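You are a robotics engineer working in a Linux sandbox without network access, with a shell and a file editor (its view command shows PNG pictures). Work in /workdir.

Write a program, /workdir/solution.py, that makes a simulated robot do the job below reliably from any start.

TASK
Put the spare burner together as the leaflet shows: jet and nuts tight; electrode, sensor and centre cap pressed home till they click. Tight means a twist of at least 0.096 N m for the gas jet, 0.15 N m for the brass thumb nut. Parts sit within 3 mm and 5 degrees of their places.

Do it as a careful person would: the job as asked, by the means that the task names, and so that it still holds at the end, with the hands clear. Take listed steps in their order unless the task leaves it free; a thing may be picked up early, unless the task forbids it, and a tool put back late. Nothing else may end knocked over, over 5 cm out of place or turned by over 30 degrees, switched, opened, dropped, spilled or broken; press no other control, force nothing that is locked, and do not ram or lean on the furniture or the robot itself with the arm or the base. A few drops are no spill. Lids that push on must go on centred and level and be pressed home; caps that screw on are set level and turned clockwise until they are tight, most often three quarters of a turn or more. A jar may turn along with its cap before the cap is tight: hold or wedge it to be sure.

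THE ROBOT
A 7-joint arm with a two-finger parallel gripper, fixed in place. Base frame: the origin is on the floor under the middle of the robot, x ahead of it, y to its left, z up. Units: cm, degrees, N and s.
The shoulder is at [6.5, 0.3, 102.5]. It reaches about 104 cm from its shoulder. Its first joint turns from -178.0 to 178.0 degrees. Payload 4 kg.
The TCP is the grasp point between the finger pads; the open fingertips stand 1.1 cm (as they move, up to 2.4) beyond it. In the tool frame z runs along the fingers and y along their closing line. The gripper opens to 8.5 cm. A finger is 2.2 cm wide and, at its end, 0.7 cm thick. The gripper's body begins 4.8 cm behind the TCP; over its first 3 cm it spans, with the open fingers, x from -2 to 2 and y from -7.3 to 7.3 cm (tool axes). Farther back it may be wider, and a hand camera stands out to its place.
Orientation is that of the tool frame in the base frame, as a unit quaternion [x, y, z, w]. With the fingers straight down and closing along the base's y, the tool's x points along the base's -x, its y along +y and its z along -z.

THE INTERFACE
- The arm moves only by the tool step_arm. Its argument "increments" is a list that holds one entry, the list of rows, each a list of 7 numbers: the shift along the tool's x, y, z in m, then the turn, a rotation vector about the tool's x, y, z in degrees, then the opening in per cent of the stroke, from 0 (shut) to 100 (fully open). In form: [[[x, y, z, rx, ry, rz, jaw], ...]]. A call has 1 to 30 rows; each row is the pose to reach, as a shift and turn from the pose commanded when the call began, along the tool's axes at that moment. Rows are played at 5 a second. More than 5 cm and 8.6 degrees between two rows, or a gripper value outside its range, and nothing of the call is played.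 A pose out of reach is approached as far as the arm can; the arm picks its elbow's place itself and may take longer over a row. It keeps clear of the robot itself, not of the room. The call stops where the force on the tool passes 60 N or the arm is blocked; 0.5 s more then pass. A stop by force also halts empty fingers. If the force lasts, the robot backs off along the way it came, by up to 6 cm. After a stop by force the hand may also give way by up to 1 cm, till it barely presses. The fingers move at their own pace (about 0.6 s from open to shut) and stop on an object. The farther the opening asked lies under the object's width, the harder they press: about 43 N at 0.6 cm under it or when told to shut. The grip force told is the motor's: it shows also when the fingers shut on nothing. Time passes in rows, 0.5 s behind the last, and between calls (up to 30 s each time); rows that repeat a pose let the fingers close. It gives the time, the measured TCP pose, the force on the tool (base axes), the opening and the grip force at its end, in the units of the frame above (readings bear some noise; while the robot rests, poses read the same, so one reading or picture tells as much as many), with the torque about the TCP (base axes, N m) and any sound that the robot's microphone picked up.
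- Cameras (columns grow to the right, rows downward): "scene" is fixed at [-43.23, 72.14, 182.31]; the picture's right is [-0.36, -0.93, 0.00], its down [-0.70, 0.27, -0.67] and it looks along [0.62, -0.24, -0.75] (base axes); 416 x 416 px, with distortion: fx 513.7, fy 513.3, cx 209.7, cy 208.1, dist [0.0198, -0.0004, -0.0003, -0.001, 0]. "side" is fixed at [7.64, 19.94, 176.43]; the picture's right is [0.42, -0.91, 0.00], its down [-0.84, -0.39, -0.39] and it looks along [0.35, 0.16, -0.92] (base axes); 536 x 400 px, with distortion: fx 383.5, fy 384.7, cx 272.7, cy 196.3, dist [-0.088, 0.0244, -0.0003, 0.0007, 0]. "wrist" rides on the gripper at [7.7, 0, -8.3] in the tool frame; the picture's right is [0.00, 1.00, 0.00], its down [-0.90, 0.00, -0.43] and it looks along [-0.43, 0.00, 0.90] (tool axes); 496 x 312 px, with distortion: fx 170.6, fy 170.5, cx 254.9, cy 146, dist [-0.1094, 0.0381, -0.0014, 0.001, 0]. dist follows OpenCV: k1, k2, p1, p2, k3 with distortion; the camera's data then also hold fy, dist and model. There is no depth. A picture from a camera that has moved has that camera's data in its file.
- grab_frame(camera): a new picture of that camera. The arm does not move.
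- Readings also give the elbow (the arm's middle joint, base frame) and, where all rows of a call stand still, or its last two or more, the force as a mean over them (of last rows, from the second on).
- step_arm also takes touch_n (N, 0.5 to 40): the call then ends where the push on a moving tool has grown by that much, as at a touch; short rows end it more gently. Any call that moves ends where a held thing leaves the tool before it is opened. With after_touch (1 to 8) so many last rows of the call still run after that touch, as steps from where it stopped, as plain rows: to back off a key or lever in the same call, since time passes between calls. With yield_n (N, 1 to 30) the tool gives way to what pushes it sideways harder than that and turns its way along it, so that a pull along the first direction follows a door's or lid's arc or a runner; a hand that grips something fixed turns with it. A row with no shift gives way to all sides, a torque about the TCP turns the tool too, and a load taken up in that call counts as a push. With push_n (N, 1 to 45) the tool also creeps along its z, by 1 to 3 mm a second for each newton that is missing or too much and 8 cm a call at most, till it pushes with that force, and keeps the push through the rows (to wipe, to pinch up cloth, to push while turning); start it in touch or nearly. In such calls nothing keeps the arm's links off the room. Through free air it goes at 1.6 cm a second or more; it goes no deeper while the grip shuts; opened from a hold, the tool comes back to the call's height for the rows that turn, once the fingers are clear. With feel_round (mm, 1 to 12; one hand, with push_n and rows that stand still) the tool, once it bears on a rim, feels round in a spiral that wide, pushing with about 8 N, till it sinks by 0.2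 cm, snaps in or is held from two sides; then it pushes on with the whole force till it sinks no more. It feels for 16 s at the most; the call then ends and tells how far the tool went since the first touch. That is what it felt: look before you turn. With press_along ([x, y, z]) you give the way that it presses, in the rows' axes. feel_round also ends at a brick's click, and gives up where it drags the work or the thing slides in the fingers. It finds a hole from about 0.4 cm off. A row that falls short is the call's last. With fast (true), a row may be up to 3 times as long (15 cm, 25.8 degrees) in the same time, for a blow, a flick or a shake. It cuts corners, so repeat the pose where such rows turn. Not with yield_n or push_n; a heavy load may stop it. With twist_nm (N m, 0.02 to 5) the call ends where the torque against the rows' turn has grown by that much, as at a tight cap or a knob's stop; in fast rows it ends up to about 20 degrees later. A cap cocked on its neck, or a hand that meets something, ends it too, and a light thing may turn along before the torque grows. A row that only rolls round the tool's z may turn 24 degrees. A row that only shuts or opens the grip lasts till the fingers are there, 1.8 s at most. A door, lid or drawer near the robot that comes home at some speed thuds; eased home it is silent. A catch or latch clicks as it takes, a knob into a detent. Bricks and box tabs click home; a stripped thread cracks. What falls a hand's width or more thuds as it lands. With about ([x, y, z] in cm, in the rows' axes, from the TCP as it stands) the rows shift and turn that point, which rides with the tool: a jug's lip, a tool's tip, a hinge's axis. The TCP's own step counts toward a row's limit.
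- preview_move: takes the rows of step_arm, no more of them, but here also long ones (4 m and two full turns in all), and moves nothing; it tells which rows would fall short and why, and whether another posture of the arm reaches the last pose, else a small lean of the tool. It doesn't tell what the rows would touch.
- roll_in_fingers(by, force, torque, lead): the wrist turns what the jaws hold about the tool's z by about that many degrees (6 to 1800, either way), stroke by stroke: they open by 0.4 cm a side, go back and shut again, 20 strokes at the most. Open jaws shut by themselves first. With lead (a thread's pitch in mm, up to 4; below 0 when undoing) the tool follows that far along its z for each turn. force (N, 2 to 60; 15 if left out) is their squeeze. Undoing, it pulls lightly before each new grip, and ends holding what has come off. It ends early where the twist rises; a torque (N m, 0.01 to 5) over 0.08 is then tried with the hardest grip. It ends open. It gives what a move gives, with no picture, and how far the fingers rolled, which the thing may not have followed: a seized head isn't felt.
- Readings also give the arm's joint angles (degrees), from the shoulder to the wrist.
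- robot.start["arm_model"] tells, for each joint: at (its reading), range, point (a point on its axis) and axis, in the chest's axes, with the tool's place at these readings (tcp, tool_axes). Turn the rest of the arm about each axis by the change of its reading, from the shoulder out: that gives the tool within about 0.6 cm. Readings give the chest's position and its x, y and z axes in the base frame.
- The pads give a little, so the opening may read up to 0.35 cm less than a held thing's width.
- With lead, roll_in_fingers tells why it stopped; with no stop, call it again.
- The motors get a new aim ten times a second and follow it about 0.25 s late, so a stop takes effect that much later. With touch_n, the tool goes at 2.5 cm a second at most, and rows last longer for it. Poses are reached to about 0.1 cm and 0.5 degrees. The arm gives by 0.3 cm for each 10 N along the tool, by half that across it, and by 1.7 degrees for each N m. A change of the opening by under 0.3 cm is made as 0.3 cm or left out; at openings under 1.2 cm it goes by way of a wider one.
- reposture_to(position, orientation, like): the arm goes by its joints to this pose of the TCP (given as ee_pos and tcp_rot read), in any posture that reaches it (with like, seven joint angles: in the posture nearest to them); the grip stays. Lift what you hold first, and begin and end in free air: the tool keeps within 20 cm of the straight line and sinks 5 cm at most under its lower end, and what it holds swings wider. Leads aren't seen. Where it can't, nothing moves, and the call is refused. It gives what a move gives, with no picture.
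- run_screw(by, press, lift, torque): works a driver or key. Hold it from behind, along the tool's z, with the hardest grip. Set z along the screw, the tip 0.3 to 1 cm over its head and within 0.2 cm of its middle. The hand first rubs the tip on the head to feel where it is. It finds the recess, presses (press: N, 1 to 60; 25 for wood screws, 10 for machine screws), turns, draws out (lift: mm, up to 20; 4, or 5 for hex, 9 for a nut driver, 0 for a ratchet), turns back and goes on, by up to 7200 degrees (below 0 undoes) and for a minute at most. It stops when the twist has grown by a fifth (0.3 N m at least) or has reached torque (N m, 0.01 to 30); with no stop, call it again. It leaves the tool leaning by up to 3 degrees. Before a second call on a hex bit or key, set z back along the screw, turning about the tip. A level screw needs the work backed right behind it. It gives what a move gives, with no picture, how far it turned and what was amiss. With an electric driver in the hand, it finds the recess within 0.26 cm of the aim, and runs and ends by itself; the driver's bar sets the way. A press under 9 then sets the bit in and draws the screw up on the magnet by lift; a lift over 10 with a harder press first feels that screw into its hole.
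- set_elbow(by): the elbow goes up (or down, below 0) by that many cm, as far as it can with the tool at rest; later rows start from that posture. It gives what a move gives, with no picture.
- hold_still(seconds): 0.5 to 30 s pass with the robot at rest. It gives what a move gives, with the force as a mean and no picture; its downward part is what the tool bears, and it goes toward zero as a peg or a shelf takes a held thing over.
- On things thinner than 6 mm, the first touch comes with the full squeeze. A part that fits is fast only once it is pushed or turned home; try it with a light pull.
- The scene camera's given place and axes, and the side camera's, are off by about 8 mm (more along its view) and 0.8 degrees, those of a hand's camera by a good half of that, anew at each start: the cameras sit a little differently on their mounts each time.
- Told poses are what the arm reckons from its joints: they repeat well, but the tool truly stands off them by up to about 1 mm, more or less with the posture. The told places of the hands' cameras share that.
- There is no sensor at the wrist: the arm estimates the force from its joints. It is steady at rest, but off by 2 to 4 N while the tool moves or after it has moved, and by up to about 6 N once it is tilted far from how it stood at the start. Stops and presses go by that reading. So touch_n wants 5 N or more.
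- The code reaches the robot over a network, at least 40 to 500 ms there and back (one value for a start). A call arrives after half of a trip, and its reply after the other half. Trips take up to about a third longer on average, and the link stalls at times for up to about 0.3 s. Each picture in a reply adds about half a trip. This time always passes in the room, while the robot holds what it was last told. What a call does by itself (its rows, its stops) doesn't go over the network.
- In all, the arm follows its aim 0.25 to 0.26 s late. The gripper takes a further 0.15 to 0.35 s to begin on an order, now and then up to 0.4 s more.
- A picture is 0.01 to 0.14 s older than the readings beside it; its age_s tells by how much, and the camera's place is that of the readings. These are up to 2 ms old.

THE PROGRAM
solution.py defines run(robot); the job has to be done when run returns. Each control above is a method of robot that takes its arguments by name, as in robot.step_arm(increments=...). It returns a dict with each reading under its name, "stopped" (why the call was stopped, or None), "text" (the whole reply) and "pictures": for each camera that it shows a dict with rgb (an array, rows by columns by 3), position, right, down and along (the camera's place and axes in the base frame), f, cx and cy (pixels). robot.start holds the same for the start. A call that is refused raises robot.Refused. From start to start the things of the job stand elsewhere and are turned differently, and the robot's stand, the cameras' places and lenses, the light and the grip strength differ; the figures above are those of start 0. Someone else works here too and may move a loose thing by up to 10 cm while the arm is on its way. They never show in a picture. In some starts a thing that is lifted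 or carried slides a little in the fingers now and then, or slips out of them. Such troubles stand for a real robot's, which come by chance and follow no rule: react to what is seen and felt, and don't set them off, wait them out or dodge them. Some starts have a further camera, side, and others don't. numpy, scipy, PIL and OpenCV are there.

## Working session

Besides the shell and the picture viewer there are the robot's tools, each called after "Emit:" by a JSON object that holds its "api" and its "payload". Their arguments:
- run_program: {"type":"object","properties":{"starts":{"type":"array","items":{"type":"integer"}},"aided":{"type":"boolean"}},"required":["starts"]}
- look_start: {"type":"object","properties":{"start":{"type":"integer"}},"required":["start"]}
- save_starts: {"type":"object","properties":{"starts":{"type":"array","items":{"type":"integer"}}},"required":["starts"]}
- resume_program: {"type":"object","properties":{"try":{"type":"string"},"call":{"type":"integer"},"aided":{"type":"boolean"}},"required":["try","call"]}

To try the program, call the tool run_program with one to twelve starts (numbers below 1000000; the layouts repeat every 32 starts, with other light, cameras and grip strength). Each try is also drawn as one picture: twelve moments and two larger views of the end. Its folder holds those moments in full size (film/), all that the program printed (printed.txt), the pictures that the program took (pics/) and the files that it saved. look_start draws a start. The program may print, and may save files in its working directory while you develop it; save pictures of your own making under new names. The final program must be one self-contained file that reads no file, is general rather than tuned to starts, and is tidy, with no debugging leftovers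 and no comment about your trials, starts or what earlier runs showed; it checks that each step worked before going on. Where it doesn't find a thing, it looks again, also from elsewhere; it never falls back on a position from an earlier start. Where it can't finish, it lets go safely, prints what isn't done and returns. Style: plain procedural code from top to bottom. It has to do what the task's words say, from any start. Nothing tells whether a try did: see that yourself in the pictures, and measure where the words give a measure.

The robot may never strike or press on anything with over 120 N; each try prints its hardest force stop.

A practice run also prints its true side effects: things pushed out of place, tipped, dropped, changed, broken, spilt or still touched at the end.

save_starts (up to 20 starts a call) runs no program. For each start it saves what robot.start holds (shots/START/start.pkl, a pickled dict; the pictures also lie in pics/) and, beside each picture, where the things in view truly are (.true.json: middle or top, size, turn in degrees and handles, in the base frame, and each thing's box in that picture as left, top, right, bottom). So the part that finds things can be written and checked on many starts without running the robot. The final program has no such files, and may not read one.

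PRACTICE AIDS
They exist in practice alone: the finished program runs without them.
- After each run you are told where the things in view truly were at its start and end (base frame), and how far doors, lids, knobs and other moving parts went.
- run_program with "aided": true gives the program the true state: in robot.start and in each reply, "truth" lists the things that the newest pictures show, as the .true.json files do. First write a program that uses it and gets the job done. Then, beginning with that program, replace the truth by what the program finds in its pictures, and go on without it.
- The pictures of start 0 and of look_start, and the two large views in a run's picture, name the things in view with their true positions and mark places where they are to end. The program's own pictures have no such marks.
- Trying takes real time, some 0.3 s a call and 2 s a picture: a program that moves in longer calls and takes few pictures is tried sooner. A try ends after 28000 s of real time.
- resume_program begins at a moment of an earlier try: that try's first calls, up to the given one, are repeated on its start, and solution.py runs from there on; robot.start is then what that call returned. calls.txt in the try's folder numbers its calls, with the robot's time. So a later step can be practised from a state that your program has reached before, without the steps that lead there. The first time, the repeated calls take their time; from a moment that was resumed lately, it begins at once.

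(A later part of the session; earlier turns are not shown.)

```bash
cd /workdir && cat src/25_arm.py src/30_pan.py
```

```text
# ---------------------------------------------------------------- moving the arm
# A pose is [x, y, z, heading, pitch]. The pitch turns the tool about its closing line: above 0
# the fingers point toward the camera's side. The heading isn't wrapped, as the wrist has its ends.

def tool_axes(heading, pitch=0.0):
    x = level(heading)
    return np.column_stack([x, np.cross(-UP, x), -UP]) @ turn([0, pitch, 0])


def measured():
    """The TCP and the tool's axes as last read."""
    return np.array(S["reading"]["ee_pos"], float), Rotation.from_quat(S["reading"]["tcp_rot"]).as_matrix()


def outward(place):
    """The heading from the shoulder to a place."""
    return heading_of(np.array(place[:2]) - SHOULDER[:2])


def take_reading(reply):
    S["reading"] = reply
    S["snaps"] += any(line.startswith("heard") and ("snap" in line or "click" in line)
                      for line in reply["text"].splitlines())
    return reply


def resync():
    """Take the measured pose for the commanded one."""
    tcp, axes = measured()
    guess = outward(tcp) + S["reading"]["joint angles"][6]
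    heading = guess + wrap(heading_of(axes[:, 1]) + 90 - guess)
    pitch = np.degrees(np.arctan2(axes[:, 2] @ level(heading), -axes[2, 2]))
    S["aim"], S["pose"] = (tcp, axes), np.array([*tcp, heading, pitch])


def play(poses, openings, **options):
    """Run one call through these poses; True if it got to the last one."""
    origin, axes = S["aim"]
    rows = []
    for pose, opening in zip(poses, openings):
        spin = Rotation.from_matrix(axes.T @ tool_axes(*pose[3:])).as_rotvec(degrees=True)
        rows.append([*((pose[:3] - origin) @ axes / 100), *spin, np.clip(100 * opening / STROKE, 0, 100)])
    reply = take_reading(S["robot"].step_arm(increments=[np.array(rows).tolist()], **options))
    S["opening"] = openings[-1]
    tcp, now = measured()
    goal, goal_axes = poses[-1][:3], tool_axes(*poses[-1][3:])
    miss = Rotation.from_matrix(goal_axes.T @ now).as_rotvec(degrees=True)
    arrived = not reply["stopped"] and np.linalg.norm(tcp - goal) < 0.6 and np.linalg.norm(miss) < 3
    if arrived and "push_n" not in options:
        # The joints settle a little off each time, so the reading only nudges the reckoning.
        S["aim"], S["pose"] = (goal + 0.25 * (tcp - goal), goal_axes @ turn(0.25 * miss)), poses[-1].copy()
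    else:
        resync()
    return arrived


def move(*waypoints, opening=None, pace=4.0, **options):
    """Go through waypoints at pace cm a row; what a waypoint leaves out stays as it is."""
    opening = S["opening"] if opening is None else opening
    poses, last = [], S["pose"]
    for waypoint in waypoints:
        goal = np.concatenate([waypoint, last[len(waypoint):]])
        count = int(max(np.linalg.norm(goal[:3] - last[:3]) / pace, np.linalg.norm(goal[3:] - last[3:]) / 7.5)) + 1
        poses += list(np.linspace(last, goal, count + 1)[1:])
        last = goal
    for first in range(0, len(poses), 22):
        batch = poses[first:first + 22]
        if not play(batch, [opening] * len(batch), **options):
            return False
    return True


def descend(goal, pace=0.5):
    """Go down to a pose, but stop at a touch; True if nothing was in the way."""
    for _ in range(3):
        before = S["pose"][2]
        if move(goal, pace=pace, touch_n=7):
            return True
        if before - S["pose"][2] < 0.25:
            break
    return False


def nudge(shift):
    """Shift the commanded pose, wherever the tool is being held."""
    origin, axes = S["aim"]
    row = np.array([*(shift @ axes / 100), 0, 0, 0, 100 * S["opening"] / STROKE])
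    take_reading(S["robot"].step_arm(increments=[[row.tolist()]]))
    S["aim"], S["pose"] = (origin + shift, axes), S["pose"] + [*shift, 0, 0]


def carried(spot):
    """Where a point that rides with the tool is."""
    tcp, axes = measured()
    return tcp + axes @ spot


def sink(spot, goal, force):
    """Lower a point of the tool along the plumb line through goal, in small corrected steps.

    It ends at goal, at a snap, or where it pushes with that force; then the push is taken off.
    """
    snaps, drift = S["snaps"], np.zeros(3)
    for _ in range(45):
        before = carried(spot)
        if before[2] <= goal[2] or S["snaps"] > snaps:
            break
        aside = np.clip(drift + 0.7 * (goal - before) * [1, 1, 0], -0.25, 0.25) - drift
        drift += aside
        nudge(aside - 0.14 * UP)
        excess = S["reading"]["ft_force"][2] - S["idle force"] - force
        if excess > 4 or (excess > 0 and before[2] - carried(spot)[2] < 0.06):
            break
    reached, strain = carried(spot), measured()[0][2] - S["pose"][2]
    if strain > 0.2:
        nudge((strain - 0.1) * UP)
    return reached


def set_fingers(opening):
    play([S["pose"]] * 2, [opening] * 2)
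    return S["reading"]["opening"]


def stand_tall(place, heading):
    """Go by the joints to a high pose with the elbow straight up."""
    like = [outward(place), 20, 0, 90, 0, 70, heading - outward(place)]
    try:
        take_reading(S["robot"].reposture_to(
            position=[float(v) for v in place], like=[float(v) for v in like],
            orientation=Rotation.from_matrix(tool_axes(heading)).as_quat().tolist()))
        resync()
    except S["robot"].Refused:
        move([*S["pose"][:2], max(S["pose"][2], place[2])], [*place, heading, 0.0])


def raise_elbow():
    """Turns swing the elbow aside, and the arm's small errors change with it; so set it upright again."""
    if abs(S["reading"]["joint angles"][2]) > 15:
        try:
            take_reading(S["robot"].set_elbow(by=30))
            resync()
        except S["robot"].Refused:
            pass


def travel(goal, opening=None, height=11.0):
    """Go up to a height, across, and down to a pose. On the way across the tool doesn't lean far."""
    here, top = S["pose"], max(BENCH + height, goal[2])
    legs = [[*here[:2], max(top, here[2])]] * bool(here[2] < top - 0.3)
    if abs(here[4]) > 25 and (gap(here, goal) > 2 or abs(here[3] - goal[3]) > 5):
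        legs.append([*here[:2], max(top, here[2]), here[3], np.clip(here[4], -10, 25)])
    if abs(goal[4]) > 25 and (gap(here, goal) > 2 or abs(here[3] - goal[3]) > 5):
        legs.append([*goal[:2], top, goal[3], np.clip(goal[4], -10, 25)])
    if legs:
        move(*legs, pace=3.0)
    move([*goal[:2], top, *goal[3:]], opening=opening, pace=3.0)
    raise_elbow()
    return move(goal, pace=2.0)


def look():
    return camera(S["robot"].grab_frame(camera="wrist")["pictures"]["wrist"], S["reading"]["opening"])


def reachable(pose):
    """Whether the arm, elbow up, gets to this pose with some room left in its joints."""
    fingers = tool_axes(*pose[3:])[:, 2]
    wrist = pose[:3] - WRIST_TO_TCP * fingers
    span = np.linalg.norm(wrist - SHOULDER)
    if not 25.5 < span < UPPER_ARM + FOREARM - 1.5 or abs(pose[3] - outward(wrist)) > 145:
        return False
    dip = np.arccos((span ** 2 + FOREARM ** 2 - UPPER_ARM ** 2) / (2 * span * FOREARM))
    slope = np.arcsin((wrist[2] - SHOULDER[2]) / span) - dip
    return (np.cos(slope) * level(outward(wrist)) + np.sin(slope) * UP) @ fingers > np.cos(np.radians(110))


def within_reach(place, heading):
    """The upright pose nearest to this place that the arm gets to."""
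    for step in sorted(range(-20, 21), key=abs):
        pose = np.array([*(place + step * level(outward(place))), heading, 0.0])
        pose[3] = outward(pose) + np.clip(heading - outward(pose), -140, 140)
        if reachable(pose):
            break
    return pose


# ---------------------------------------------------------------- finding the pan

def spot_pan(cam, centre, reach):
    """Look for a dark disc on a light ground that bears an orange and a white socket.

    Returns a score and the pose: the middle's x and y and the heading of the orange socket.
    """
    cell = 0.5
    grid = at(centre, 1.2) + lattice((reach + 14, cell), (reach + 14, cell)) @ np.eye(2, 3)
    light, seen = colours(cam, grid)
    light, seen = light.mean(2), seen.astype(np.float32)
    x, y = lattice((14, cell), (14, cell)).T
    radius, sector = np.hypot(x, y), np.floor(np.arctan2(y, x) * 4 / np.pi) % 8

    def mean_over(mask):
        kernel = (mask / mask.sum()).astype(np.float32)
        share = cv2.filter2D(seen, -1, kernel, borderType=cv2.BORDER_CONSTANT)
        total = cv2.filter2D(light * seen, -1, kernel, borderType=cv2.BORDER_CONSTANT)
        return total / np.maximum(share, 1e-3), share > 0.5

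    steps = []
    for k in range(8):
        outside, ok_out = mean_over((sector == k) & (radius > 11.3) & (radius < 13))
        inside, ok_in = mean_over((sector == k) & (radius > 7.5) & (radius < 9.7))
        steps.append(np.where(ok_out & ok_in, np.clip(outside - inside, -1, 1.2), 0))
    steps = np.sort(steps, 0)
    disc = (steps[1:5].mean(0) + steps.mean(0)) / 2
    peaks = np.argwhere((disc == cv2.dilate(disc, np.ones((9, 9), np.uint8))) & (disc > 0.1))
    best = (0.0, None)
    for row, column in sorted(peaks, key=lambda p: -disc[p[0], p[1]])[:6]:
        middle = at(grid[row, column], SOCKET_TOP - 0.3)
        angles = np.arange(0.0, 360.0, 2.0)
        band = middle + level(angles)[:, None] * np.linspace(SOCKET_OUT - 1, SOCKET_OUT + 1, 5)[:, None]
        colour, visible = colours(cam, band)
        colour = (colour - np.median(colour, (0, 1))) * visible[..., None]
        orange = (colour[..., 0] - colour[..., 2]).mean(1)
        white = np.roll(colour.min(2).mean(1), len(angles) // 2)
        pair = np.minimum(orange, 2 * white) + 0.3 * (orange + white)
        pair = sum(np.roll(pair, k) for k in range(-2, 3)) / 5
        score = float(disc[row, column] * min(pair.max(), 1.0))
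        if score > best[0]:
            best = (score, np.array([middle[0], middle[1], angles[pair.argmax()]]))
    return best


def on_pan(out, left, height, pan=None):
    """A point given from the pan's middle: out toward the orange socket, and to the left of that."""
    pan = S["pan"] if pan is None else pan
    return at(pan, height) + out * level(pan[2]) + left * level(pan[2] + 90)


def pan_pieces(pan):
    return ([upright("pan", at(pan, 0), pan[2])]
            + [upright("socket", on_pan(out, 0, 0, pan)) for out in (SOCKET_OUT, -SOCKET_OUT)]
            + [upright("post", on_pan(0, left, 0, pan)) for left in (POST_OUT, -POST_OUT)])


def pan_pose(pieces, near):
    """The pose of these pieces, with its heading wrapped to lie near that of another."""
    return np.array([*pieces[0]["foot"][:2], near[2] + wrap(heading_of(pieces[0]["frame"][:, 0]) - near[2])])


def trace_pan(cam, pan):
    """The pan's pieces where one picture shows them, though the camera's pose be somewhat off."""
    motions = np.array([SHIFT_X, SHIFT_Y, SHIFT_Z, TURN_Z])
    pieces = align([cam], pan_pieces(pan), motions, (1.5, 0.15), (1.5, 0.15), (1.2, 0.3), (4, 2))
    pieces = align([cam], pieces, motions, (0.3, 0.1), (0.3, 0.1), (0.4, 0.1), (3, 0.75))
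    return refine([cam], pieces, np.array([*motions, TURN_X, TURN_Y]))


def calibrate(views, pan):
    """Fit the pan's pose and how the hand camera sits on its mount to several pictures of the pan."""
    def misses(x):
        rows = [x[:3] / 2, x[3:6] / 3, x[9:] * 12]
        for cam, edges, slack in zip(views, found, x[9:].reshape(-1, 3)):
            remount(cam, x[:6])
            rows.append(edge_misses(cam, edges, np.array([*(slack + [x[6], x[7], 0]), 0, 0, x[8]]), at(pan, 0)))
        return np.concatenate(rows)

    traces = [trace_pan(cam, pan) for cam in views]
    mount = S["mount"]
    for _ in range(3):
        found = []
        for cam, pieces in zip(views, traces):
            points, *rest = find_edges(cam, pieces, 1.5)
            points = at(pan, 0) + (points - pieces[0]["foot"]) @ pieces[0]["frame"] @ turn(pan[2] * UP).T
            found.append((points, *rest))
        x = least_squares(misses, np.append(mount, np.zeros(3 + 3 * len(views))),
                          loss="soft_l1", f_scale=0.4, max_nfev=30).x
        mount, pan = x[:6], pan + x[6:9]
        for cam in views:
            remount(cam, mount)
        traces = [pan_pieces(pan)] * len(views)
    if np.abs(x[9:]).max() > 0.15 or support(views, traces[0])[0] < 0.4:
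        return False
    S["mount"], S["pan"] = mount, pan
    return True


def find_pan():
    """Find the pan from afar, then measure it from several sides with the hand camera."""
    start = S["robot"].start
    sightings = [spot_pan(camera(picture, start["opening"] if name == "wrist" else None), (40, 15), 70)
                 for name, picture in start["pictures"].items()]
    leads = [pan for score, pan in sorted(sightings, key=lambda s: -s[0]) if score > 0.25]
    leads += [np.array([*(SHOULDER[:2] + 55 * level(angle)[:2]), angle]) for angle in (45, 10, 80, -25, -60)]
    for lead in leads:
        lookout = at(lead, 33) - 8 * level(outward(lead))
        stand_tall(lookout, outward(lead) + 80)
        score, pan = spot_pan(look(), lookout, 35)
        if score < 0.3:
            continue
        pan[2] = outward(pan) + wrap(pan[2] - outward(pan))
        views = []
        for height, heading in ((17, 90), (9, 90), (9, 0), (9, -90), (17, -90)):
            travel(within_reach(at(pan, height), pan[2] + heading), STROKE, height)
            views.append(look())
            if len(views) == 1:
                closer = spot_pan(views[0], pan, 6)[1]
                pan = pan_pose(trace_pan(views[0], pan if closer is None else closer), pan)
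        if calibrate(views, pan):
            floor = [colours(cam, at(S["pan"], PAN_FLOOR) + circle(5, 0)[None, :, :3]) for cam in views]
            S["grey"] = np.median(np.vstack([light[seen] for light, seen in floor]), 0)
            return
        move(at(pan, 30))
    raise GiveUp("the burner pan wasn't found")


def seated(step, height, pan=None):
    """A step's part on its place, with its foot at this height."""
    name, out, left = step
    pan = S["pan"] if pan is None else pan
    return upright(name, on_pan(out, left, height, pan), pan[2] + 90, SOCKET_TOP if name in PROBES else height)


def fitted_parts(pan=None):
    return [seated(step, PARTS[step[0]]["seat"], pan) for step in S["done"]]


def burner_in_view(pan):
    """The pan and what is on it by now, but for what the ring hides."""
    things = pan_pieces(pan) + fitted_parts(pan)
    for ring in [thing for thing in things if thing["name"] == RING]:
        things = [thing for thing in things if thing["name"] not in ("post", JET, SLEEVE)] + with_details(ring)[1:]
    return things


def pan_has_moved(cam):
    """Check the pan against a new picture, and take over its new pose if it has been shifted."""
    for pan in (S["pan"], None):
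        if pan is None:
            pan = spot_pan(cam, S["pan"], 12)[1]
            if pan is None:
                break
            pan = pan_pose(trace_pan(cam, pan), S["pan"])
        things = align([cam], burner_in_view(pan), SLIDE_AND_TURN, (0.8, 0.1), (0.8, 0.1), (3, 0.5))
        things = refine([cam], things, SLIDE_AND_TURN)
        if support([cam], things)[0] > 0.35:
            pan = pan_pose(things, S["pan"])
            if gap(pan, S["pan"]) < 0.22 and abs(pan[2] - S["pan"][2]) < 1.2:
                break
            S["pan"] = pan
            return True
    return False
```

```bash
cd /workdir && cat src/40_parts.py src/50_grip.py
```

```text
# ---------------------------------------------------------------- finding the parts

def tint(views, thing):
    """How well the colour at the thing's place suits it; 1 at best."""
    radius, height, (low, high) = COLOURS[thing["name"]]
    ring = thing["foot"] + circle(radius, height)[:, :3] @ thing["frame"].T
    light = np.vstack([light[seen] for light, seen in (colours(cam, ring[None]) for cam in views)])
    if len(light) == 0:
        return 0.0
    red, green, blue = np.median(light, 0) - S["grey"]
    colour = np.array([red - green, green - blue, (red + green + blue) / 3])
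    off = np.linalg.norm(colour - np.clip(colour, low, high))
    return float(np.exp(-(off / 0.25) ** 2))


def standing(name):
    """The part as it is laid out, over the origin."""
    return [upright(name, at((0, 0), 0.6), floor=HOLDER_TOP) if name in PROBES else upright(name, at((0, 0), 0))]


def fallen(name):
    """The other ways in which the part may rest over the origin: on its side or on its head."""
    shape, ways = SHAPES[name], []
    if name != RING:
        for angle in np.arange(0.0, 360.0, 15.0 if shape["height"] > 3 else 30.0):
            foot = at(-level(angle) * shape["height"] / 2, shape["radius"])
            ways.append({**upright(name, foot), "frame": turn(angle * UP) @ turn([0, 90, 0])})
    if name in (NUT, CAP, GUARD):
        ways.append({**upright(name, at((0, 0), shape["height"])), "frame": turn([180, 0, 0])})
    return ways


def scan(views, ways, tiles):
    """The likeliest sightings of a part that rests in one of these ways on one of these 4 cm tiles."""
    amounts, found = lattice((2, 0.25), (2, 0.25)).reshape(-1, 2), []
    slide = np.hstack([level(S["pan"][2] + np.array([0, 90])), np.zeros((2, 3))])
    for tile in tiles:
        near = [cam for cam in sorted(views, key=lambda cam: gap(cam["origin"], tile))
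                if colours(cam, tile[None, None] + UP)[1].all()][:4]
        for way in ways if len(near) > 1 else []:
            things = moved([way], np.append(tile - BENCH * UP, np.zeros(3)))
            scores = support(near, things, slide, amounts)
            if scores.max() > 0.15:
                things = moved(things, amounts[scores.argmax()] @ slide)
                found.append((scores.max() * (0.2 + tint(near, things[0])), things, near))
    sightings = []
    for _, things, near in sorted(found, key=lambda f: -f[0])[:10 + len(ways)]:
        thing = align(near, things, SLIDE, (0.24, 0.08), (0.24, 0.08))[0]
        if all(gap(middle_of(thing), place) > 1 for name, place in S["false leads"] if name == thing["name"]):
            sightings.append({**thing, "score": support(near, [thing])[0] * tint(near, thing)})
    return sightings


def sort_out(sightings, wanted):
    """Keep the best sightings that don't overlap, as many of each part as are wanted."""
    kept = []
    for thing in sorted(sightings, key=lambda t: -t["score"]):
        room = all(gap(middle_of(thing), middle_of(other)) + 0.4
                   > SHAPES[thing["name"]]["radius"] + SHAPES[other["name"]]["radius"] for other in kept)
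        names = [other["name"] for other in kept]
        if thing["score"] > 0.25 and room and names.count(thing["name"]) < wanted.count(thing["name"]):
            kept.append(thing)
    return kept


def survey(thorough=False):
    """Look over the bench from two sides and list the parts that are still loose.

    A thorough survey also takes close views of the pan, and seeks the next part there and fallen over.
    """
    shift = (0, 4, -4)[S["surveys"] % 3]
    S["surveys"] += 1
    stations = [(-10 + shift, left + shift, 18, -90) for left in (-16, -2, 12, 26)]
    stations += [(shift / 2, left + shift, 18, 90) for left in (22, 8, -6, -20)]
    stations += [(-4, -8, 11, 90), (0, 3, 11, 90), (-5, 0, 11, 0), (-13, 0, 11, 0)] * thorough
    views = []
    for out, left, height, heading in stations:
        travel(within_reach(on_pan(out, left, height), S["pan"][2] + heading), STROKE, height)
        views.append(look())
    pan_has_moved(min(views, key=lambda cam: gap(cam["origin"], S["pan"])))

    places = lattice((32, 4), (36, 4)).reshape(-1, 2)
    bench = [on_pan(out, left, 0) for out, left in places
             if np.hypot(out, left) > 9 and out < (29 if left < -2 else 13)]
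    wanted = [step[0] for step in STEPS if step not in S["done"]]
    sightings = [thing for name in dict.fromkeys(wanted) for thing in scan(views, standing(name), bench)]
    if thorough:
        name = wanted[0]
        pan = [on_pan(out, left, PAN_FLOOR) for out, left in places if np.hypot(out, left) < 12]
        inside = scan(views, fallen(name) + standing(name) * (name not in PROBES), pan)
        sightings += scan(views, fallen(name), bench)
        sightings += [thing for thing in inside if gap(middle_of(thing), S["pan"]) < PAN_RADIUS - 1
                      and all(gap(middle_of(thing), piece["foot"]) > 1.2 for piece in pan_pieces(S["pan"]))]
    S["loose"] = sort_out(sightings, wanted)

    probes = [thing["foot"] for thing in S["loose"] if thing["floor"] == HOLDER_TOP]
    if len(probes) == 2 and gap(*probes) < 7:
        along = unit(probes[1] - probes[0])
        S["clutter"] = list(at(np.mean(probes, 0), HOLDER_TOP)
                            + lattice((5.5, 1.1), (2.2, 1.1)).reshape(-1, 2) @ [along, np.cross(UP, along)])


def measure(cam, thing):
    """The thing's exact place and turn, from a picture taken straight above it."""
    name, axis = thing["name"], thing["frame"][:, 2]
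    if abs(axis[2]) < 0.5:
        middle = middle_of(thing)
        ways = [{**thing, "foot": displaced(thing["foot"], angle * TURN_Z, middle),
                 "frame": turn(angle * UP) @ thing["frame"]} for angle in np.arange(0.0, 360.0, 6.0)]
        things = max((align([cam], [way], SLIDE, (1.2, 0.1), (1.2, 0.1)) for way in ways),
                     key=lambda things: support([cam], things)[0])
        return refine([cam], things, SLIDE_AND_TURN)[0]
    things = refine([cam], align([cam], [thing], SLIDE, (1.2, 0.08), (1.2, 0.08)), SLIDE)
    if name not in DETAILS:
        return things[0]
    period = DETAILS[name][1]
    things = max((moved(with_details(things[0]), angle * TURN_Z) for angle in np.arange(0, period, 1.0)),
                 key=lambda things: support([cam], things[1:])[0])
    return refine([cam], things, SLIDE_AND_TURN)[0]


# ---------------------------------------------------------------- choosing poses for the hand

def obstacles(leave_out=None):
    """Points on everything that the hand has to keep clear of."""
    things = pan_pieces(S["pan"]) + fitted_parts() + [thing for thing in S["loose"] if thing is not leave_out]
    leaflet = [on_pan(13 + height / 2, left, height) for height in range(0, 28, 2) for left in range(-6, 43, 2)]
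    column = [at(SHOULDER, height) + point for height in range(0, 30, 3) for point in circle(8, 0)[::2, :3]]
    return np.vstack([skin_of(thing) for thing in things] + leaflet + column + S["clutter"])


def crowding(pose, opening, points):
    """How hemmed in the hand is at this pose: 0 with room all round, over 10 where it would strike."""
    boxes = np.vstack([hand_boxes(opening), [[[2, -4, -12], [10, 4, -6.3]], [[-4.6, -4.6, -36], [4.6, 4.6, -12]]]])
    local = (points[np.linalg.norm(points - pose[:3], axis=1) < 38] - pose[:3]) @ tool_axes(*pose[3:])
    local = local[np.abs(local[:, :2]).max(1) < 12, None]
    room = np.linalg.norm(np.maximum(np.maximum(boxes[:, 0] - local, local - boxes[:, 1]), 0), axis=2).min(1)
    return float((np.maximum(1.5 - room, 0) ** 2).sum() / 40 + 10 * (room < 0.12).any())


def best_pose(options, opening, points):
    """The best of some (pose, cost) options that the arm reaches, also when lifted; with its cost."""
    best = (None, np.inf)
    for pose, cost in options:
        pose = np.array([*pose[:3], outward(pose) + wrap(pose[3] - outward(pose)), pose[4]])
        cost += abs(pose[3] - outward(pose) - 30) / 600 + abs(pose[3] - S["pose"][3]) / 600
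        if cost < best[1] and reachable(pose) and reachable(np.array([*at(pose, 13), *pose[3:]])):
            cost += crowding(pose, opening, points)
            best = min(best, (pose, cost), key=lambda option: option[1])
    return best


def grip_pose(thing, heading, pitch, grip, width):
    """The pose at which the pads' ends lie on the part, grip cm from its base."""
    base, axis = thing["foot"], thing["frame"][:, 2]
    if axis[2] < -0.5:
        base, axis = base + axis * SHAPES[thing["name"]]["height"], -axis
    axes, tip = tool_axes(heading, pitch), fingertip(width)
    tcp = base + (grip + 0.5) * axis - axes @ [-0.4 * np.clip(pitch / 20, -1, 1), 0, tip - 0.5]
    lowest = base[2] + grip if axis[2] > 0.5 else base[2] - SHAPES[thing["name"]]["radius"] + 0.15
    tcp[2] = max(tcp[2], lowest - tip * axes[2, 2] + 1.1 * abs(axes[2, 0]))
    return np.array([*tcp, heading, pitch])


def choose_grip(thing, grip=None, width=None):
    """A pose from which to take hold of a part: upright if that reaches, and so that a fallen part can be righted."""
    name, (across, _, axis) = thing["name"], thing["frame"].T
    grip, width = (PARTS[name]["grip"], PARTS[name]["width"]) if grip is None else (grip, width)
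    headings = heading_of(across) + 90 + np.arange(0, 360, 60 if name == JET else 15)
    if axis[2] > 0.5:
        ways = [(heading, pitch, abs(pitch) / 8) for pitch in (0, 10, 20, -10, 30, -20, 40) for heading in headings]
        if name == RING:
            ways = [(h, pitch, cost + abs(wrap(h - headings[0], 180)) / 150) for h, pitch, cost in ways]
    elif axis[2] < -0.5:
        ways = [(heading, -30, 0) for heading in headings]
    else:
        along = heading_of(axis)
        ways = [(along, -30, 0), (along + 180, 60, 1)]
        ways += [(along + back, pitch, 5 + pitch / 30) for back in (0, 180) for pitch in (0, 20)]
    options = [(grip_pose(thing, heading, pitch, grip, width), cost) for heading, pitch, cost in ways]
    return best_pose(options, width + 1.5, obstacles(thing))[0]


def pose_over(place, heading):
    """A pose that puts the hand camera straight over a place."""
    options = []
    for pitch in (0, 10, 20, 30):
        for change in (0, 30, -30, 60, -60, 90, -90):
            eye = tool_axes(heading + change, pitch) @ CAMERA_ON_TOOL
            options.append(([*at(place - eye, 11), heading + change, pitch], pitch / 20 + abs(change) / 40))
    return best_pose(options, 5, obstacles())[0]


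def hover_over(thing, pose):
    """A grip's pose, raised till the fingertips are clear of the thing."""
    axes = tool_axes(*pose[3:])
    tips = pose[2] + 2.45 * axes[2, 2] - 1.1 * abs(axes[2, 0])
    return pose + [0, 0, max(skin_of(thing)[:, 2].max() + 1.0 - tips, 1.0), 0, 0]


# ---------------------------------------------------------------- picking up and carrying

def holding():
    return S["held"] is not None and abs(S["reading"]["opening"] - PARTS[S["held"]["name"]]["width"]) < 0.45


def held_part():
    """The held part, in the room."""
    tcp, axes = measured()
    return {**S["held"], "foot": tcp + axes @ S["held"]["foot"], "frame": axes @ S["held"]["frame"]}


def close_on(thing, pose):
    """Go down round a part from over it, and grip it; True if the fingers found it there."""
    opening = S["opening"]
    if descend(pose):
        set_fingers(0)
        tcp, axes = measured()
        S["held"] = {**thing, "foot": (thing["foot"] - tcp) @ axes * [1, 0, 1], "frame": axes.T @ thing["frame"],
                     "floor": -1.0}
        if holding():
            return True
        S["held"] = None
        set_fingers(opening)
    else:
        S["clutter"] += [carried([0, side * (opening / 2 + 0.35), fingertip(opening)]) for side in (1, -1)]
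    move(hover_over(thing, S["pose"]), pace=1.5)
    return False


def pick_up(thing):
    """Measure a part from close by, look once more just before the grip, and take hold of it."""
    name, pose = thing["name"], choose_grip(thing)
    lookout = None if pose is None else pose_over(middle_of(thing), pose[3])
    if lookout is None:
        S["false leads"].append((name, middle_of(thing)))
        return False
    travel(lookout, min(PARTS[name]["width"] + 1.5, STROKE))
    above = look()
    thing.update(measure(above, thing))
    if support([above], [thing])[0] < 0.28:
        S["false leads"].append((name, middle_of(thing)))
        return False
    pose = choose_grip(thing)
    if pose is None or not travel(hover_over(thing, pose)):
        return False
    beside = look()
    if support([beside], [thing], SLIDE, lattice((0.2, 0.05), (0.2, 0.05)).reshape(-1, 2)).max() < 0.24:
        return False
    turns = name in DETAILS or abs(thing["frame"][2, 2]) < 0.5
    thing.update(refine([above, beside], with_details(thing), SLIDE_AND_TURN if turns else SLIDE)[0])
    pose = grip_pose(thing, *pose[3:], PARTS[name]["grip"], PARTS[name]["width"])
    return close_on(thing, pose)


def held_tilt():
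    """The tool's pitch at which the held part stands upright."""
    axis = S["held"]["frame"][:, 2]
    return float(np.degrees(np.arctan2(axis[0], -axis[2])))


def pose_for(foot, heading, pitch):
    """The pose that puts the held part's foot there."""
    return np.array([*(foot - tool_axes(heading, pitch) @ S["held"]["foot"]), heading, pitch])


def hang(pitch):
    """How far the held part or the fingers reach under the TCP at this pitch."""
    tip = fingertip(PARTS[S["held"]["name"]]["width"])
    return float(-(np.vstack([skin_of(S["held"]), [1.1, 0, tip], [-1.1, 0, tip]]) @ tool_axes(0, pitch)[2]).min())


def carry_over(pose):
    """Lift the held part clear of everything and bring it over a pose; True if it is still held."""
    things = pan_pieces(S["pan"]) + fitted_parts() + S["loose"]
    clear = max(skin_of(thing)[:, 2].max() for thing in things) - BENCH + 1.3
    height = clear + max(hang(pitch) for pitch in np.linspace(S["pose"][4], pose[4], 5))
    for _ in range(2):
        if S["pose"][2] < BENCH + height - 2.5:
            move(S["pose"][:3] + 2 * UP, pace=1.0)
        if holding() and travel(np.array([*at(pose, height), *pose[3:]]), height=height):
            break
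    return holding()


def note_slide(cam):
    """Correct the hold if the picture shows that the part has slid down between the fingers."""
    things = with_details(held_part())
    amounts = np.arange(-0.2, 1.5, 0.05)[:, None]
    scores = support([cam], things, [-SHIFT_Z], amounts)
    if scores.max() > max(scores[:9].max() + 0.1, 0.35):
        S["held"]["foot"] = S["held"]["foot"] - amounts[scores.argmax(), 0] * measured()[1][2]


def blank_held_part(cam):
    """Take the held part out of a picture."""
    pixels = project(cam, skin_of(held_part()))
    hull = cv2.convexHull(pixels[np.isfinite(pixels).all(1)].astype(np.int32))
    for layers in (cam["light"], cam["grain"]):
        cv2.fillConvexPoly(layers, hull, 0)


def let_go():
    """Open the fingers and rise clear of the part that they held."""
    thing, S["held"] = held_part(), None
    set_fingers(min(PARTS[thing["name"]]["width"] + 1.5, STROKE))
    move(hover_over(thing, S["pose"]), pace=1.0)
    return thing


def set_down():
    """Put the held part on a free spot of the bench: upright if it can be, or else on its side."""
    name, tilt = S["held"]["name"], held_tilt()
    pitch = tilt if -36 < tilt < 66 and name not in PROBES else wrap(tilt - 90, 180)
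    pitch = 60.0 if not -36 < pitch < 66 else pitch
    points, options = obstacles(), []
    for angle in range(70, 291, 20):
        for radius in (5.5, 9):
            spot = on_pan(0, 0, 0) + (PAN_RADIUS + radius + 4 * (name == RING)) * level(S["pan"][2] + angle)
            room = np.hypot(*(points - spot)[:, :2].T).min() - (9 if name == RING else 3)
            if (spot - on_pan(0, 0, 0)) @ level(S["pan"][2]) > -17:
                for side in (90, -90, 60, -60):
                    foot = pose_for(spot, outward(spot) + side, pitch)
                    options.append(([*at(foot, hang(pitch)), *foot[3:]], max(3 - room, 0) + gap(spot, S["pose"]) / 30))
    pose = best_pose(options, PARTS[name]["width"] + 1.5, points)[0]
    if pose is None:
        pose = np.array([*at(S["pose"], hang(S["pose"][4])), *S["pose"][3:]])
    if carry_over(pose):
        descend(pose + [0, 0, 1.5, 0, 0], pace=1.0)
        descend(pose - [0, 0, 0.05, 0, 0], pace=0.2)
    let_go()
```

```bash
cd /workdir && cat src/60_fit.py src/90_run.py dev/wrap.py dev/build.py dev/h.py dev/s.py
```

```text
# ---------------------------------------------------------------- fitting the parts

HOPS = np.vstack([[0, 0, 0], 0.12 * level(np.array([0.0, 180, 120, 300, 240, 60])),
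                  0.26 * level(np.array([0.0, 180, 90, 270, 45, 225, 135, 315]))])


def choose_placing(step):
    """The pose at which the held part stands upright on its place, and what it costs."""
    name, pitch = step[0], held_tilt()
    if not -36 < pitch < 66:
        return None, np.inf
    pitch = pitch if abs(pitch) > 1.5 else 0.0
    headings = S["pan"][2] + np.arange(0, 360, 15)
    if name == RING:
        lugs = heading_of(tool_axes(0, pitch) @ S["held"]["frame"][:, 0])
        headings = S["pan"][2] + np.array([90, -90]) - lugs
    foot = on_pan(*step[1:], max(PARTS[name]["meet"], PARTS[name]["entry"] - 0.7) if abs(pitch) > 25
                  else PARTS[name]["meet"])
    return best_pose([(pose_for(foot, heading, pitch), 0) for heading in headings],
                     PARTS[name]["width"] + 1.5, obstacles())


def feel_into_place(step, pose):
    """Lower the held part onto its place. Where it strikes a rim, try again a little to the side."""
    part, spot = PARTS[step[0]], S["held"]["foot"]
    depth = part["entry"] - part["meet"]
    enough = max(part["meet"] + 0.15, part["entry"] - 0.55) if abs(pose[4]) > 25 else part["meet"] + 0.15
    S["idle force"] = S["reading"]["ft_force"][2]
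    descend(pose_for(on_pan(*step[1:], part["entry"] + 0.45), *pose[3:]), pace=0.4)
    start, stops = max(carried(spot)[2] - BENCH, part["entry"] + 0.45), []
    for k in range(len(HOPS) + 1):
        if k == len(HOPS) and max(stops) - min(stops) < 0.6 * depth:
            break
        # If all the hops ended too high, the part hangs lower than was thought and the deepest one was right.
        hop = HOPS[k if k < len(HOPS) else np.argmin(stops)]
        if k > 0:
            start = max(start, stops[-1] + 0.35)
            nudge((BENCH + start - carried(spot)[2]) * UP)
            move(pose_for(on_pan(*step[1:], start) + hop, *pose[3:]))
        reached = sink(spot, on_pan(*step[1:], max(part["entry"] - 0.5, enough - 0.4)) + hop, 5)
        if reached[2] - BENCH < part["entry"] - 0.45:
            reached = sink(spot, at(reached, enough - 0.15), 6)
        stops.append(reached[2] - BENCH)
        if not holding():
            break
        if stops[-1] < enough or (k == len(HOPS) and stops[-1] < min(stops) + 0.1):
            S["held"]["foot"] = spot - max(stops[-1] - enough, 0) * measured()[1][2]
            return True
    return False


def regrip(step):
    """Let go of a part that stands on its place, and take it again with the hand as upright as can be."""
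    across = let_go()["frame"][:, 0]
    thing = {**seated(step, PARTS[step[0]]["meet"]), "frame": turn(heading_of(across) * UP)}
    pose = choose_grip(thing)
    return pose is not None and travel(hover_over(thing, pose)) and close_on(thing, pose)


def screw_tight(step):
    """Turn the held part clockwise till the twist has risen to its torque."""
    part, tight = PARTS[step[0]], False
    if abs(S["pose"][4]) > 1.5 and not regrip(step):
        return False
    for _ in range(6):
        reply = take_reading(S["robot"].roll_in_fingers(by=1800, force=15, torque=part["torque"], lead=part["lead"]))
        resync()
        S["opening"] = reply["opening"]
        tight = "rose to the torque" in reply["text"]
        if tight or reply["stopped"] or abs(reply["opening"] - part["width"] - 1) > 0.6:
            break
    return tight


def press_home(step, snaps):
    """Push the held part till it snaps in: in the grip at first, and if it slides there, from above."""
    part = PARTS[step[0]]
    if abs(S["pose"][4]) <= 25 and S["snaps"] == snaps:
        spot = S["held"]["foot"]
        sink(spot, at(carried(spot), part["seat"] - 0.3), 24)
    thing = seated(step, part["meet"])
    for _ in range(2):
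        if S["snaps"] > snaps:
            break
        if S["held"] is not None:
            let_go()
        pose = choose_grip(thing, part["shoulder"] + 0.25, 0.4)
        if pose is None or not travel(hover_over(thing, pose), 2.0, 0):
            break
        descend(pose)
        set_fingers(0)
        S["idle force"] = S["reading"]["ft_force"][2]
        sink(np.zeros(3), measured()[0] - 1.2 * UP, 32)
        set_fingers(2.0)
        move(hover_over(thing, pose), pace=1.0)
    if S["held"] is not None:
        let_go()
    return S["snaps"] > snaps


def seen_on_place(step):
    """The step's part as it is seen on its place, or None. In doubt the camera looks from further sides."""
    things, views = with_details(seated(step, PARTS[step[0]]["seat"]))[:1 + (step[0] == RING)], []
    for heading in (None, 90, -90):
        if heading is not None:
            travel(within_reach(at(things[0]["foot"], 12), S["pan"][2] + heading), STROKE, 12)
        views.append(look())
        found = align(views, things, SHIFT_Z[None], (1.3, 0.05))
        score = support(views, found)[0]
        if score > 0.36 and abs(found[0]["foot"][2] - things[0]["foot"][2]) < 0.3:
            break
    return found[0] if score > 0.28 else None


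def make_fast(step, snaps):
    """Finish a step whose part has been set on; True if it is home. If not, it counts as loose again."""
    part = PARTS[step[0]]
    if "shoulder" in part:
        if press_home(step, snaps):
            return True
        raise GiveUp(f"the {step[0]} didn't click home")
    tight = "lead" not in part or screw_tight(step)
    if S["held"] is not None:
        let_go()
    thing = seen_on_place(step)
    if thing is None:
        return False
    if tight and thing["foot"][2] < BENCH + part["seat"] + 0.35:
        return True
    if tight and "lead" in part:
        raise GiveUp(f"the {step[0]} has jammed before it was home")
    S["loose"].insert(0, thing)
    return False


def put_on(step):
    """Carry the held part to its place and set it on; if that fails, it ends on the bench."""
    for _ in range(3):
        pose, cost = choose_placing(step)
        if cost > 10 or not carry_over(pose):
            break
        cam = look()
        note_slide(cam)
        blank_held_part(cam)
        if not pan_has_moved(cam):
            if feel_into_place(step, pose):
                return True
            break
    if holding():
        set_down()
    S["held"] = None
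    return False


def carry_out(step):
    """Do one step of the leaflet, fetching the part anew whenever it isn't where it should be."""
    name, lost = step[0], False
    for _ in range(8):
        if all(thing["name"] != name for thing in S["loose"]):
            survey(thorough=lost)
        thing = next((thing for thing in S["loose"] if thing["name"] == name), None)
        if thing is None:
            S["false leads"], lost = S["false leads"] * (not lost), True
            continue
        taken, snaps = pick_up(thing), S["snaps"]
        S["loose"] = [other for other in S["loose"] if other is not thing]
        if taken and put_on(step) and make_fast(step, snaps):
            S["done"].append(step)
            return
        lost = lost or taken
    raise GiveUp(f"the {name} couldn't be fetched and fitted")


def run(robot):
    S.update(robot=robot, reading=robot.start, opening=STROKE, mount=np.zeros(6), snaps=0, held=None,
             done=[], loose=[], clutter=[], surveys=0)
    S["false leads"] = []
    resync()
    try:
        find_pan()
        for step in STEPS:
            carry_out(step)
        print("The burner is put together.")
    except (GiveUp, robot.Refused) as reason:
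        print(f"Stopped: {reason}.")
        print("Not done:", ", ".join(step[0] for step in STEPS if step not in S["done"]))
        if holding():
            set_down()
    move([*S["pose"][:2], max(S["pose"][2], BENCH + 12)], pace=2.0)
    move(within_reach(at(S["pose"], 25), S["pose"][3]))

import pickle as _pk, builtins as _b, time as _t, sys as _sys, traceback as _tb
_LOG=open('log.txt','w'); _PICS=[]; np.set_printoptions(suppress=True,precision=2,linewidth=200)
def print(*a): _b.print(*a,file=_LOG,flush=True)
def _who(): return '<'.join([f.name for f in _tb.extract_stack() if f.name not in('call','_w','play','move','look','nudge','_who','run','carry_out','<module>','run_path','_run_module_code','_run_code','_run_module_as_main')][::-1][:3])
def _short(v):
    if isinstance(v,dict) and 'foot' in v: return f"{v['name']}@{v['foot']} ax{v['frame'][:,2]} yaw{heading_of(v['frame'][:,0]):.1f}"+(f" s{v['score']:.2f}" if 'score' in v else '')
    if isinstance(v,dict): return 'cam'
    if isinstance(v,(list,tuple)): return '['+', '.join(_short(a) for a in v)+']'
    if isinstance(v,float): return f'{v:.2f}'
    return str(v)
def _trace(name,args=True,extra=None):
    f=globals()[name]
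    def _w(*a,**k):
        if name=='carry_out': print('==',a[0])
        r=f(*a,**k)
        if name=='support':
            if _sys._getframe(1).f_code.co_name in ('pick_up','seen_on_place','pan_has_moved'): print('>> support',a[1][0]['name'],len(a[0]),f'{r.max():.2f}')
        else: print('>>',name,_short(a) if args else '','->',_short(r),extra() if extra else '')
        return r
    globals()[name]=_w
def _true(name,near):
    L=[t for t in getattr(S['robot'],'now',[]) if t['name']==name]
    if not L: return ''
    t=min(L,key=lambda t:gap(t['centre'],near)); return f"TRUE {t['centre']} yaw {t['yaw']} tilt {t['tilt']}"
for _n in ('carry_out','choose_placing','feel_into_place','screw_tight','press_home','regrip','set_down','carry_over','close_on','make_fast'): _trace(_n,False)
_trace('support',True); _trace('sink',True); _trace('choose_grip',False)
_trace('seen_on_place',True,lambda:_true(STEPS[len(S['done'])][0],S['pose']))
_trace('pick_up',True,lambda:_true(STEPS[len(S['done'])][0],S['pose']))
_trace('note_slide',False,lambda:_short(held_part())+f' mid {middle_of(held_part())} '+_true(S['held']['name'],S['pose']))
_trace('pan_has_moved',False,lambda:str(S['pan'])); _trace('find_pan',False,lambda:f"{S['mount']} {S['pan']} "+_true('burner pan',S['pan']))
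_trace('survey',False,lambda:'\n     '+'\n     '.join(_short(t)+' '+_true(t['name'],t['foot']) for t in S['loose']))
class _Spy:
    def __init__(s,r): s.r=r; s.start=r.start; s.Refused=r.Refused; s.n=0; s.T={}; s.see(r.start); s.last=r.start
    def see(s,rep):
        if rep.get('truth'):
            for n in {t['name'] for t in rep['truth']}:
                new=[t for t in rep['truth'] if t['name']==n]; old=s.T.get(n,[])
                s.T[n]=new+([max(old,key=lambda t:gap(t['centre'],new[0]['centre']))] if n==NUT and len(new)==1 and old else [])
            s.now=sum(s.T.values(),[])
    def __getattr__(s,name):
        f=getattr(s.r,name)
        def call(**k):
            try: rep=f(**k)
            except s.Refused as e: print('  REFUSED',name,e); raise
            s.n+=1; s.see(rep)
            if 'ee_pos' in rep:
                s.last=l=rep; R=Rotation.from_quat(l['tcp_rot']).as_matrix()
                ex=[t for t in l['text'].split('\n') if t.split(':')[0] not in ('time_s','ee_pos','tcp_rot','ft_force','wrist_torque','opening','gripper_force','joint angles','elbow','chest position','chest axes',"joints allow a turn about the tool's z of",'mean force','stops so far')]
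                print(f"  #{s.n} {_who().split('<')[0] if name=='step_arm' else name} t={l['time_s']} p={l['ee_pos']} h={heading_of(R[:,1])+90:.1f} F={l['ft_force']} o={l['opening']} g={l['gripper_force']} q3,7={l['joint angles'][2]:.0f},{l['joint angles'][6]:.0f} {ex or ''}".replace("the force on the tool changed by as much as was asked; the commanded pose now lies on the row's line, as far along as the tool got",'TOUCH'))
            for n,p in (rep.get('pictures') or {}).items():
                _PICS.append(dict(n=s.n,cam=n,tag=_who(),pic=p,reading={a:b for a,b in s.last.items() if a not in('pictures','text','truth')},truth=rep.get('truth'),state=_pk.loads(_pk.dumps({a:b for a,b in S.items() if a not in('robot','reading')}))))
                print(f"  #{s.n} pic[{len(_PICS)-1}] {_who()}")
            return rep
        return call
_run=run
def run(robot):
    t=_t.time(); spy=_Spy(robot)
    try: _run(spy)
    finally:
        _pk.dump(dict(pics=_PICS,start_truth=robot.start.get('truth'),mount=S.get('mount'),pan=S.get('pan'),grey=S.get('grey')),open('log.pkl','wb')); print('real',_t.time()-t,'cpu',_t.process_time())
import sys; sys.path.insert(0,'/workdir/dev'); from lib import *
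a=sys.argv[1:]
s=core(89 if any('main' in x for x in a) else 99)
for f in a: s+=open('/workdir/dev/'+f+'.py').read()
open('/workdir/solution.py','w').write(s); compile(s,'s','exec')
import sys,time; sys.path.insert(0,'/workdir/dev'); from lib import *; exec(core()); exec(open('/workdir/dev/data.py').read()); exec(open('/workdir/dev/draw.py').read())
np.set_printoptions(suppress=True,linewidth=200,precision=2)
import sys,glob,re,os
# summary of a batch: python3 dev/s.py 018
for d in sorted(glob.glob(f'/workdir/runs/{sys.argv[1]}*'),key=lambda d:int(d.split('start')[1])):
    L=open(d+'/log.txt').read().split('\n'); out=[]; step=''
    for l in L:
        if l.startswith('=='): step=l.split("'")[1].split()[-1]; out.append('|'+step); sinks=0
        elif l.startswith('>> survey'): out.append('S')
        elif l.startswith('>> sink'): sinks+=1
        elif l.startswith('>> feel_into'): out.append(f'f{sinks}'+('!' if 'False' in l else '')); sinks=0
        elif l.startswith('>> press_home'): out.append(f'p{sinks}'+('!' if 'False' in l else '')); sinks=0
        elif l.startswith('>> choose_placing'):
            m=re.findall(r'-?\d+\.\d*',l)
            if 'None' in l: out.append('noplace')
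            elif abs(float(m[4]))>1 or float(m[-1])>1: out.append(f'lean{m[4]}/c{m[-1]}')
        elif l.startswith('>> pan_has_moved') and 'True' in l: out.append('PANMOVED')
        elif l.startswith('>> ') and '-> False' in l and 'pan_has' not in l: out.append(l.split()[1]+'!')
        elif l.startswith('>> set_down') or l.startswith('>> regrip'): out.append(l.split()[1])
        elif 'REFUSED' in l: out.append('REFUSED')
        elif 'thud' in l or 'crack' in l or 'leaves' in l or ' left ' in l: out.append('THUD')
        elif l.startswith(('Stopped','Not done','The burner')): out.append('\n      '+l if not l.startswith('The') else 'OK')
    t=re.findall(r't=([\d.]+)','\n'.join(L))
    print(os.path.basename(d),' '.join(out),t[-1] if t else '')
    p=open(d+'/printed.txt').read().strip()
    if p: print('      ',p[-600:])
```

```bash
cd /workdir && cat dev/lib.py dev/data.py dev/draw.py dev/sheet.py; ls runs/018_start31 runs/018_start31/film; python3 dev/s.py 018
```

```text
import glob,os
def core(upto=99):
    return ''.join(open(f).read() for f in sorted(glob.glob('/workdir/src/*.py')) if int(os.path.basename(f)[:2])<=upto)
import pickle,glob,os
def load(run):
    d=pickle.load(open(glob.glob(f'/workdir/runs/{run}/log.pkl')[0],'rb'))
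    f=f'/workdir/dev/cal_{run}.npy'
    if os.path.exists(f): x=np.load(f); d['mount'],d['pan']=x[:6],x[6:9]
    S['mount'],S['pan']=d['mount'],d['pan']; return d
def cam_of(p): return camera(p['pic'],p['reading']['opening'])
def truth(p,name,near=None):
    L=[t for t in p['truth'] if t['name']==name]
    if not L: return None
    near=p['reading']['ee_pos'] if near is None else near
    t=dict(min(L,key=lambda t:gap(t['centre'],near))); t['foot']=np.array([*t['centre'][:2],t['foot_top_z'][0]]); return t
def draw(p,cam,things,size=195,half=None,centre=None,col=(0,255,0)):
    c=things[0]['foot']+things[0]['frame'][:,2]*1.5 if centre is None else centre; px=np.nan_to_num(project(cam,c)); half=half or 4
    k=size/2/(half*170/max((c-cam['origin'])@cam['axes'][:,2],3)); M=np.array([[k,0,size/2-k*px[0]],[0,k,size/2-k*px[1]]])
    im=cv2.warpAffine(p['pic']['rgb'][:,:,::-1].copy(),M,(size,size),flags=cv2.INTER_CUBIC); im=(255*(im/255.)**.65).astype(np.uint8)
    for q in project(cam,outline(things,cam['origin'])[0]):
        if np.isfinite(q).all(): cv2.circle(im,tuple(np.round(M@[*q,1]).astype(int)),1,col,-1)
    return im
def sheet(ims,cols):
    ims=list(ims)
    while len(ims)%cols: ims.append(ims[0]*0)
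    cv2.imwrite('/workdir/dev/v.png',np.vstack([np.hstack(ims[k:k+cols]) for k in range(0,len(ims),cols)]))
def label(im,t): cv2.putText(im,t,(2,12),0,.42,(0,255,255),1); return im
import sys,pickle,cv2,numpy as np,glob
run=sys.argv[1]; idx=[int(a) for a in sys.argv[2].split(',')]; cols=int(sys.argv[3]) if len(sys.argv)>3 else 3; sc=float(sys.argv[4]) if len(sys.argv)>4 else 1
d=pickle.load(open(glob.glob(f'/workdir/runs/{run}*/log.pkl')[0],'rb'))['pics']
ims=[]
for i in idx:
    im=cv2.resize(d[i]['pic']['rgb'][:,:,::-1],(int(496*sc),int(312*sc)),interpolation=cv2.INTER_CUBIC); cv2.putText(im,f"{i} {d[i]['tag']}",(3,12),0,.45,(0,255,255),1); ims.append(im)
while len(ims)%cols: ims.append(ims[0]*0)
cv2.imwrite('/workdir/dev/v.png',np.vstack([np.hstack(ims[k:k+cols]) for k in range(0,len(ims),cols)]))
runs/018_start31:
calls.txt
film
film.png
log.pkl
log.txt
pics
printed.txt
solution.py

runs/018_start31/film:
00_0s.png
01_24s.png
02_60s.png
03_91s.png
04_198s.png
05_283s.png
06_349s.png
07_478s.png
08_673s.png
09_854s.png
10_1209s.png
11_1293s.png
018_start1 |jet S THUD carry_over! S f1 |sleeve f2 |electrode pick_up! S lean19.79/c0.14 f2 p1 |sensor lean20.17/c0.13 f2 p1 |ring f2 |nut f1 |nut f1 |cap f7 p1 |guard f2 OK 1023.9
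018_start9 |jet S f16! set_down PANMOVED S THUD f12! S PANMOVED S S pick_up! S S pick_up! S pick_up! 
      Stopped: the gas jet couldn't be fetched and fitted. 
      Not done: gas jet, air sleeve, spark electrode, flame sensor, burner ring, brass thumb nut, brass thumb nut, centre cap, spark guard 820.1
018_start10 |jet S f1 |sleeve f2 |electrode f2 p1 |sensor f2 p1 |ring lean9.88/c0.22 f2 |nut f1 |nut f1 |cap f2 p1 |guard lean20.02/c0.03 f2 OK 882.9
018_start13 |jet S f1 |sleeve f2 |electrode lean20.02/c0.15 f2 p1 |sensor lean10.31/c0.14 f2 p1 |ring f2 |nut f1 |nut f1 |cap f2 p1 |guard f2 OK 829.0
018_start14 |jet S f1 |sleeve f2 |electrode f2 p1 |sensor lean10.03/c0.18 f2 p1 |ring f25 |nut f1 |nut f1 |cap f2 p1 |guard f2 OK 1039.7
018_start15 |jet S f2 |sleeve lean20.22/c0.05 f2 |electrode f2 p1 |sensor f2 p1 |ring f2 |nut f1 |nut f1 |cap f1 p1 |guard f2 OK 858.2
018_start16 |jet S f2 |sleeve f2 |electrode f2 p1 |sensor f3 p1 |ring pick_up! S f2 |nut f1 |nut f1 |cap lean9.96/c0.05 f4 p1 |guard f2 OK 899.5
018_start17 |jet S f1 |sleeve f2 |electrode lean9.76/c0.19 f2 p1 |sensor lean20./c0.15 f2 p1 |ring f2 |nut f1 |nut f1 |cap f7 p1 |guard f2 OK 858.6
018_start18 |jet S f2 |sleeve f2 |electrode lean19.87/c0.21 f2 p1 |sensor lean19.92/c0.13 f2 p1 |ring lean10.34/c0.22 f2 |nut f1 |nut f1 |cap f2 p1 |guard f2 OK 826.6
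018_start19 |jet S f1 |sleeve f2 |electrode f2 p1 |sensor f2 p1 |ring f2 |nut lean-9.98/c0.04 f1 regrip |nut f1 |cap f3 p1 |guard f2 OK 878.8
018_start28 |jet S lean10./c0.15 f1 regrip |sleeve lean9.87/c0.05 f2 |electrode f6 p1 |sensor f2 p1 |ring pick_up! S f15! set_down S f2 |nut f16! set_down PANMOVED f1 |nut PANMOVED S f1 |cap f12 p1 |guard f2 OK 1508.0
018_start31 |jet S f1 |sleeve f2 |electrode pick_up! S lean20.01/c0.15 f2 p1 |sensor lean10.33/c0.13 f2 p2 |ring lean9.97/c0.29 f16 |nut f1 |nut THUD carry_over! S THUD carry_over! S THUD carry_over! S close_on! pick_up! S pick_up! S pick_up! S S close_on! pick_up! 
      Stopped: the brass thumb nut couldn't be fetched and fitted. 
      Not done: brass thumb nut, centre cap, spark guard 1292.5
```

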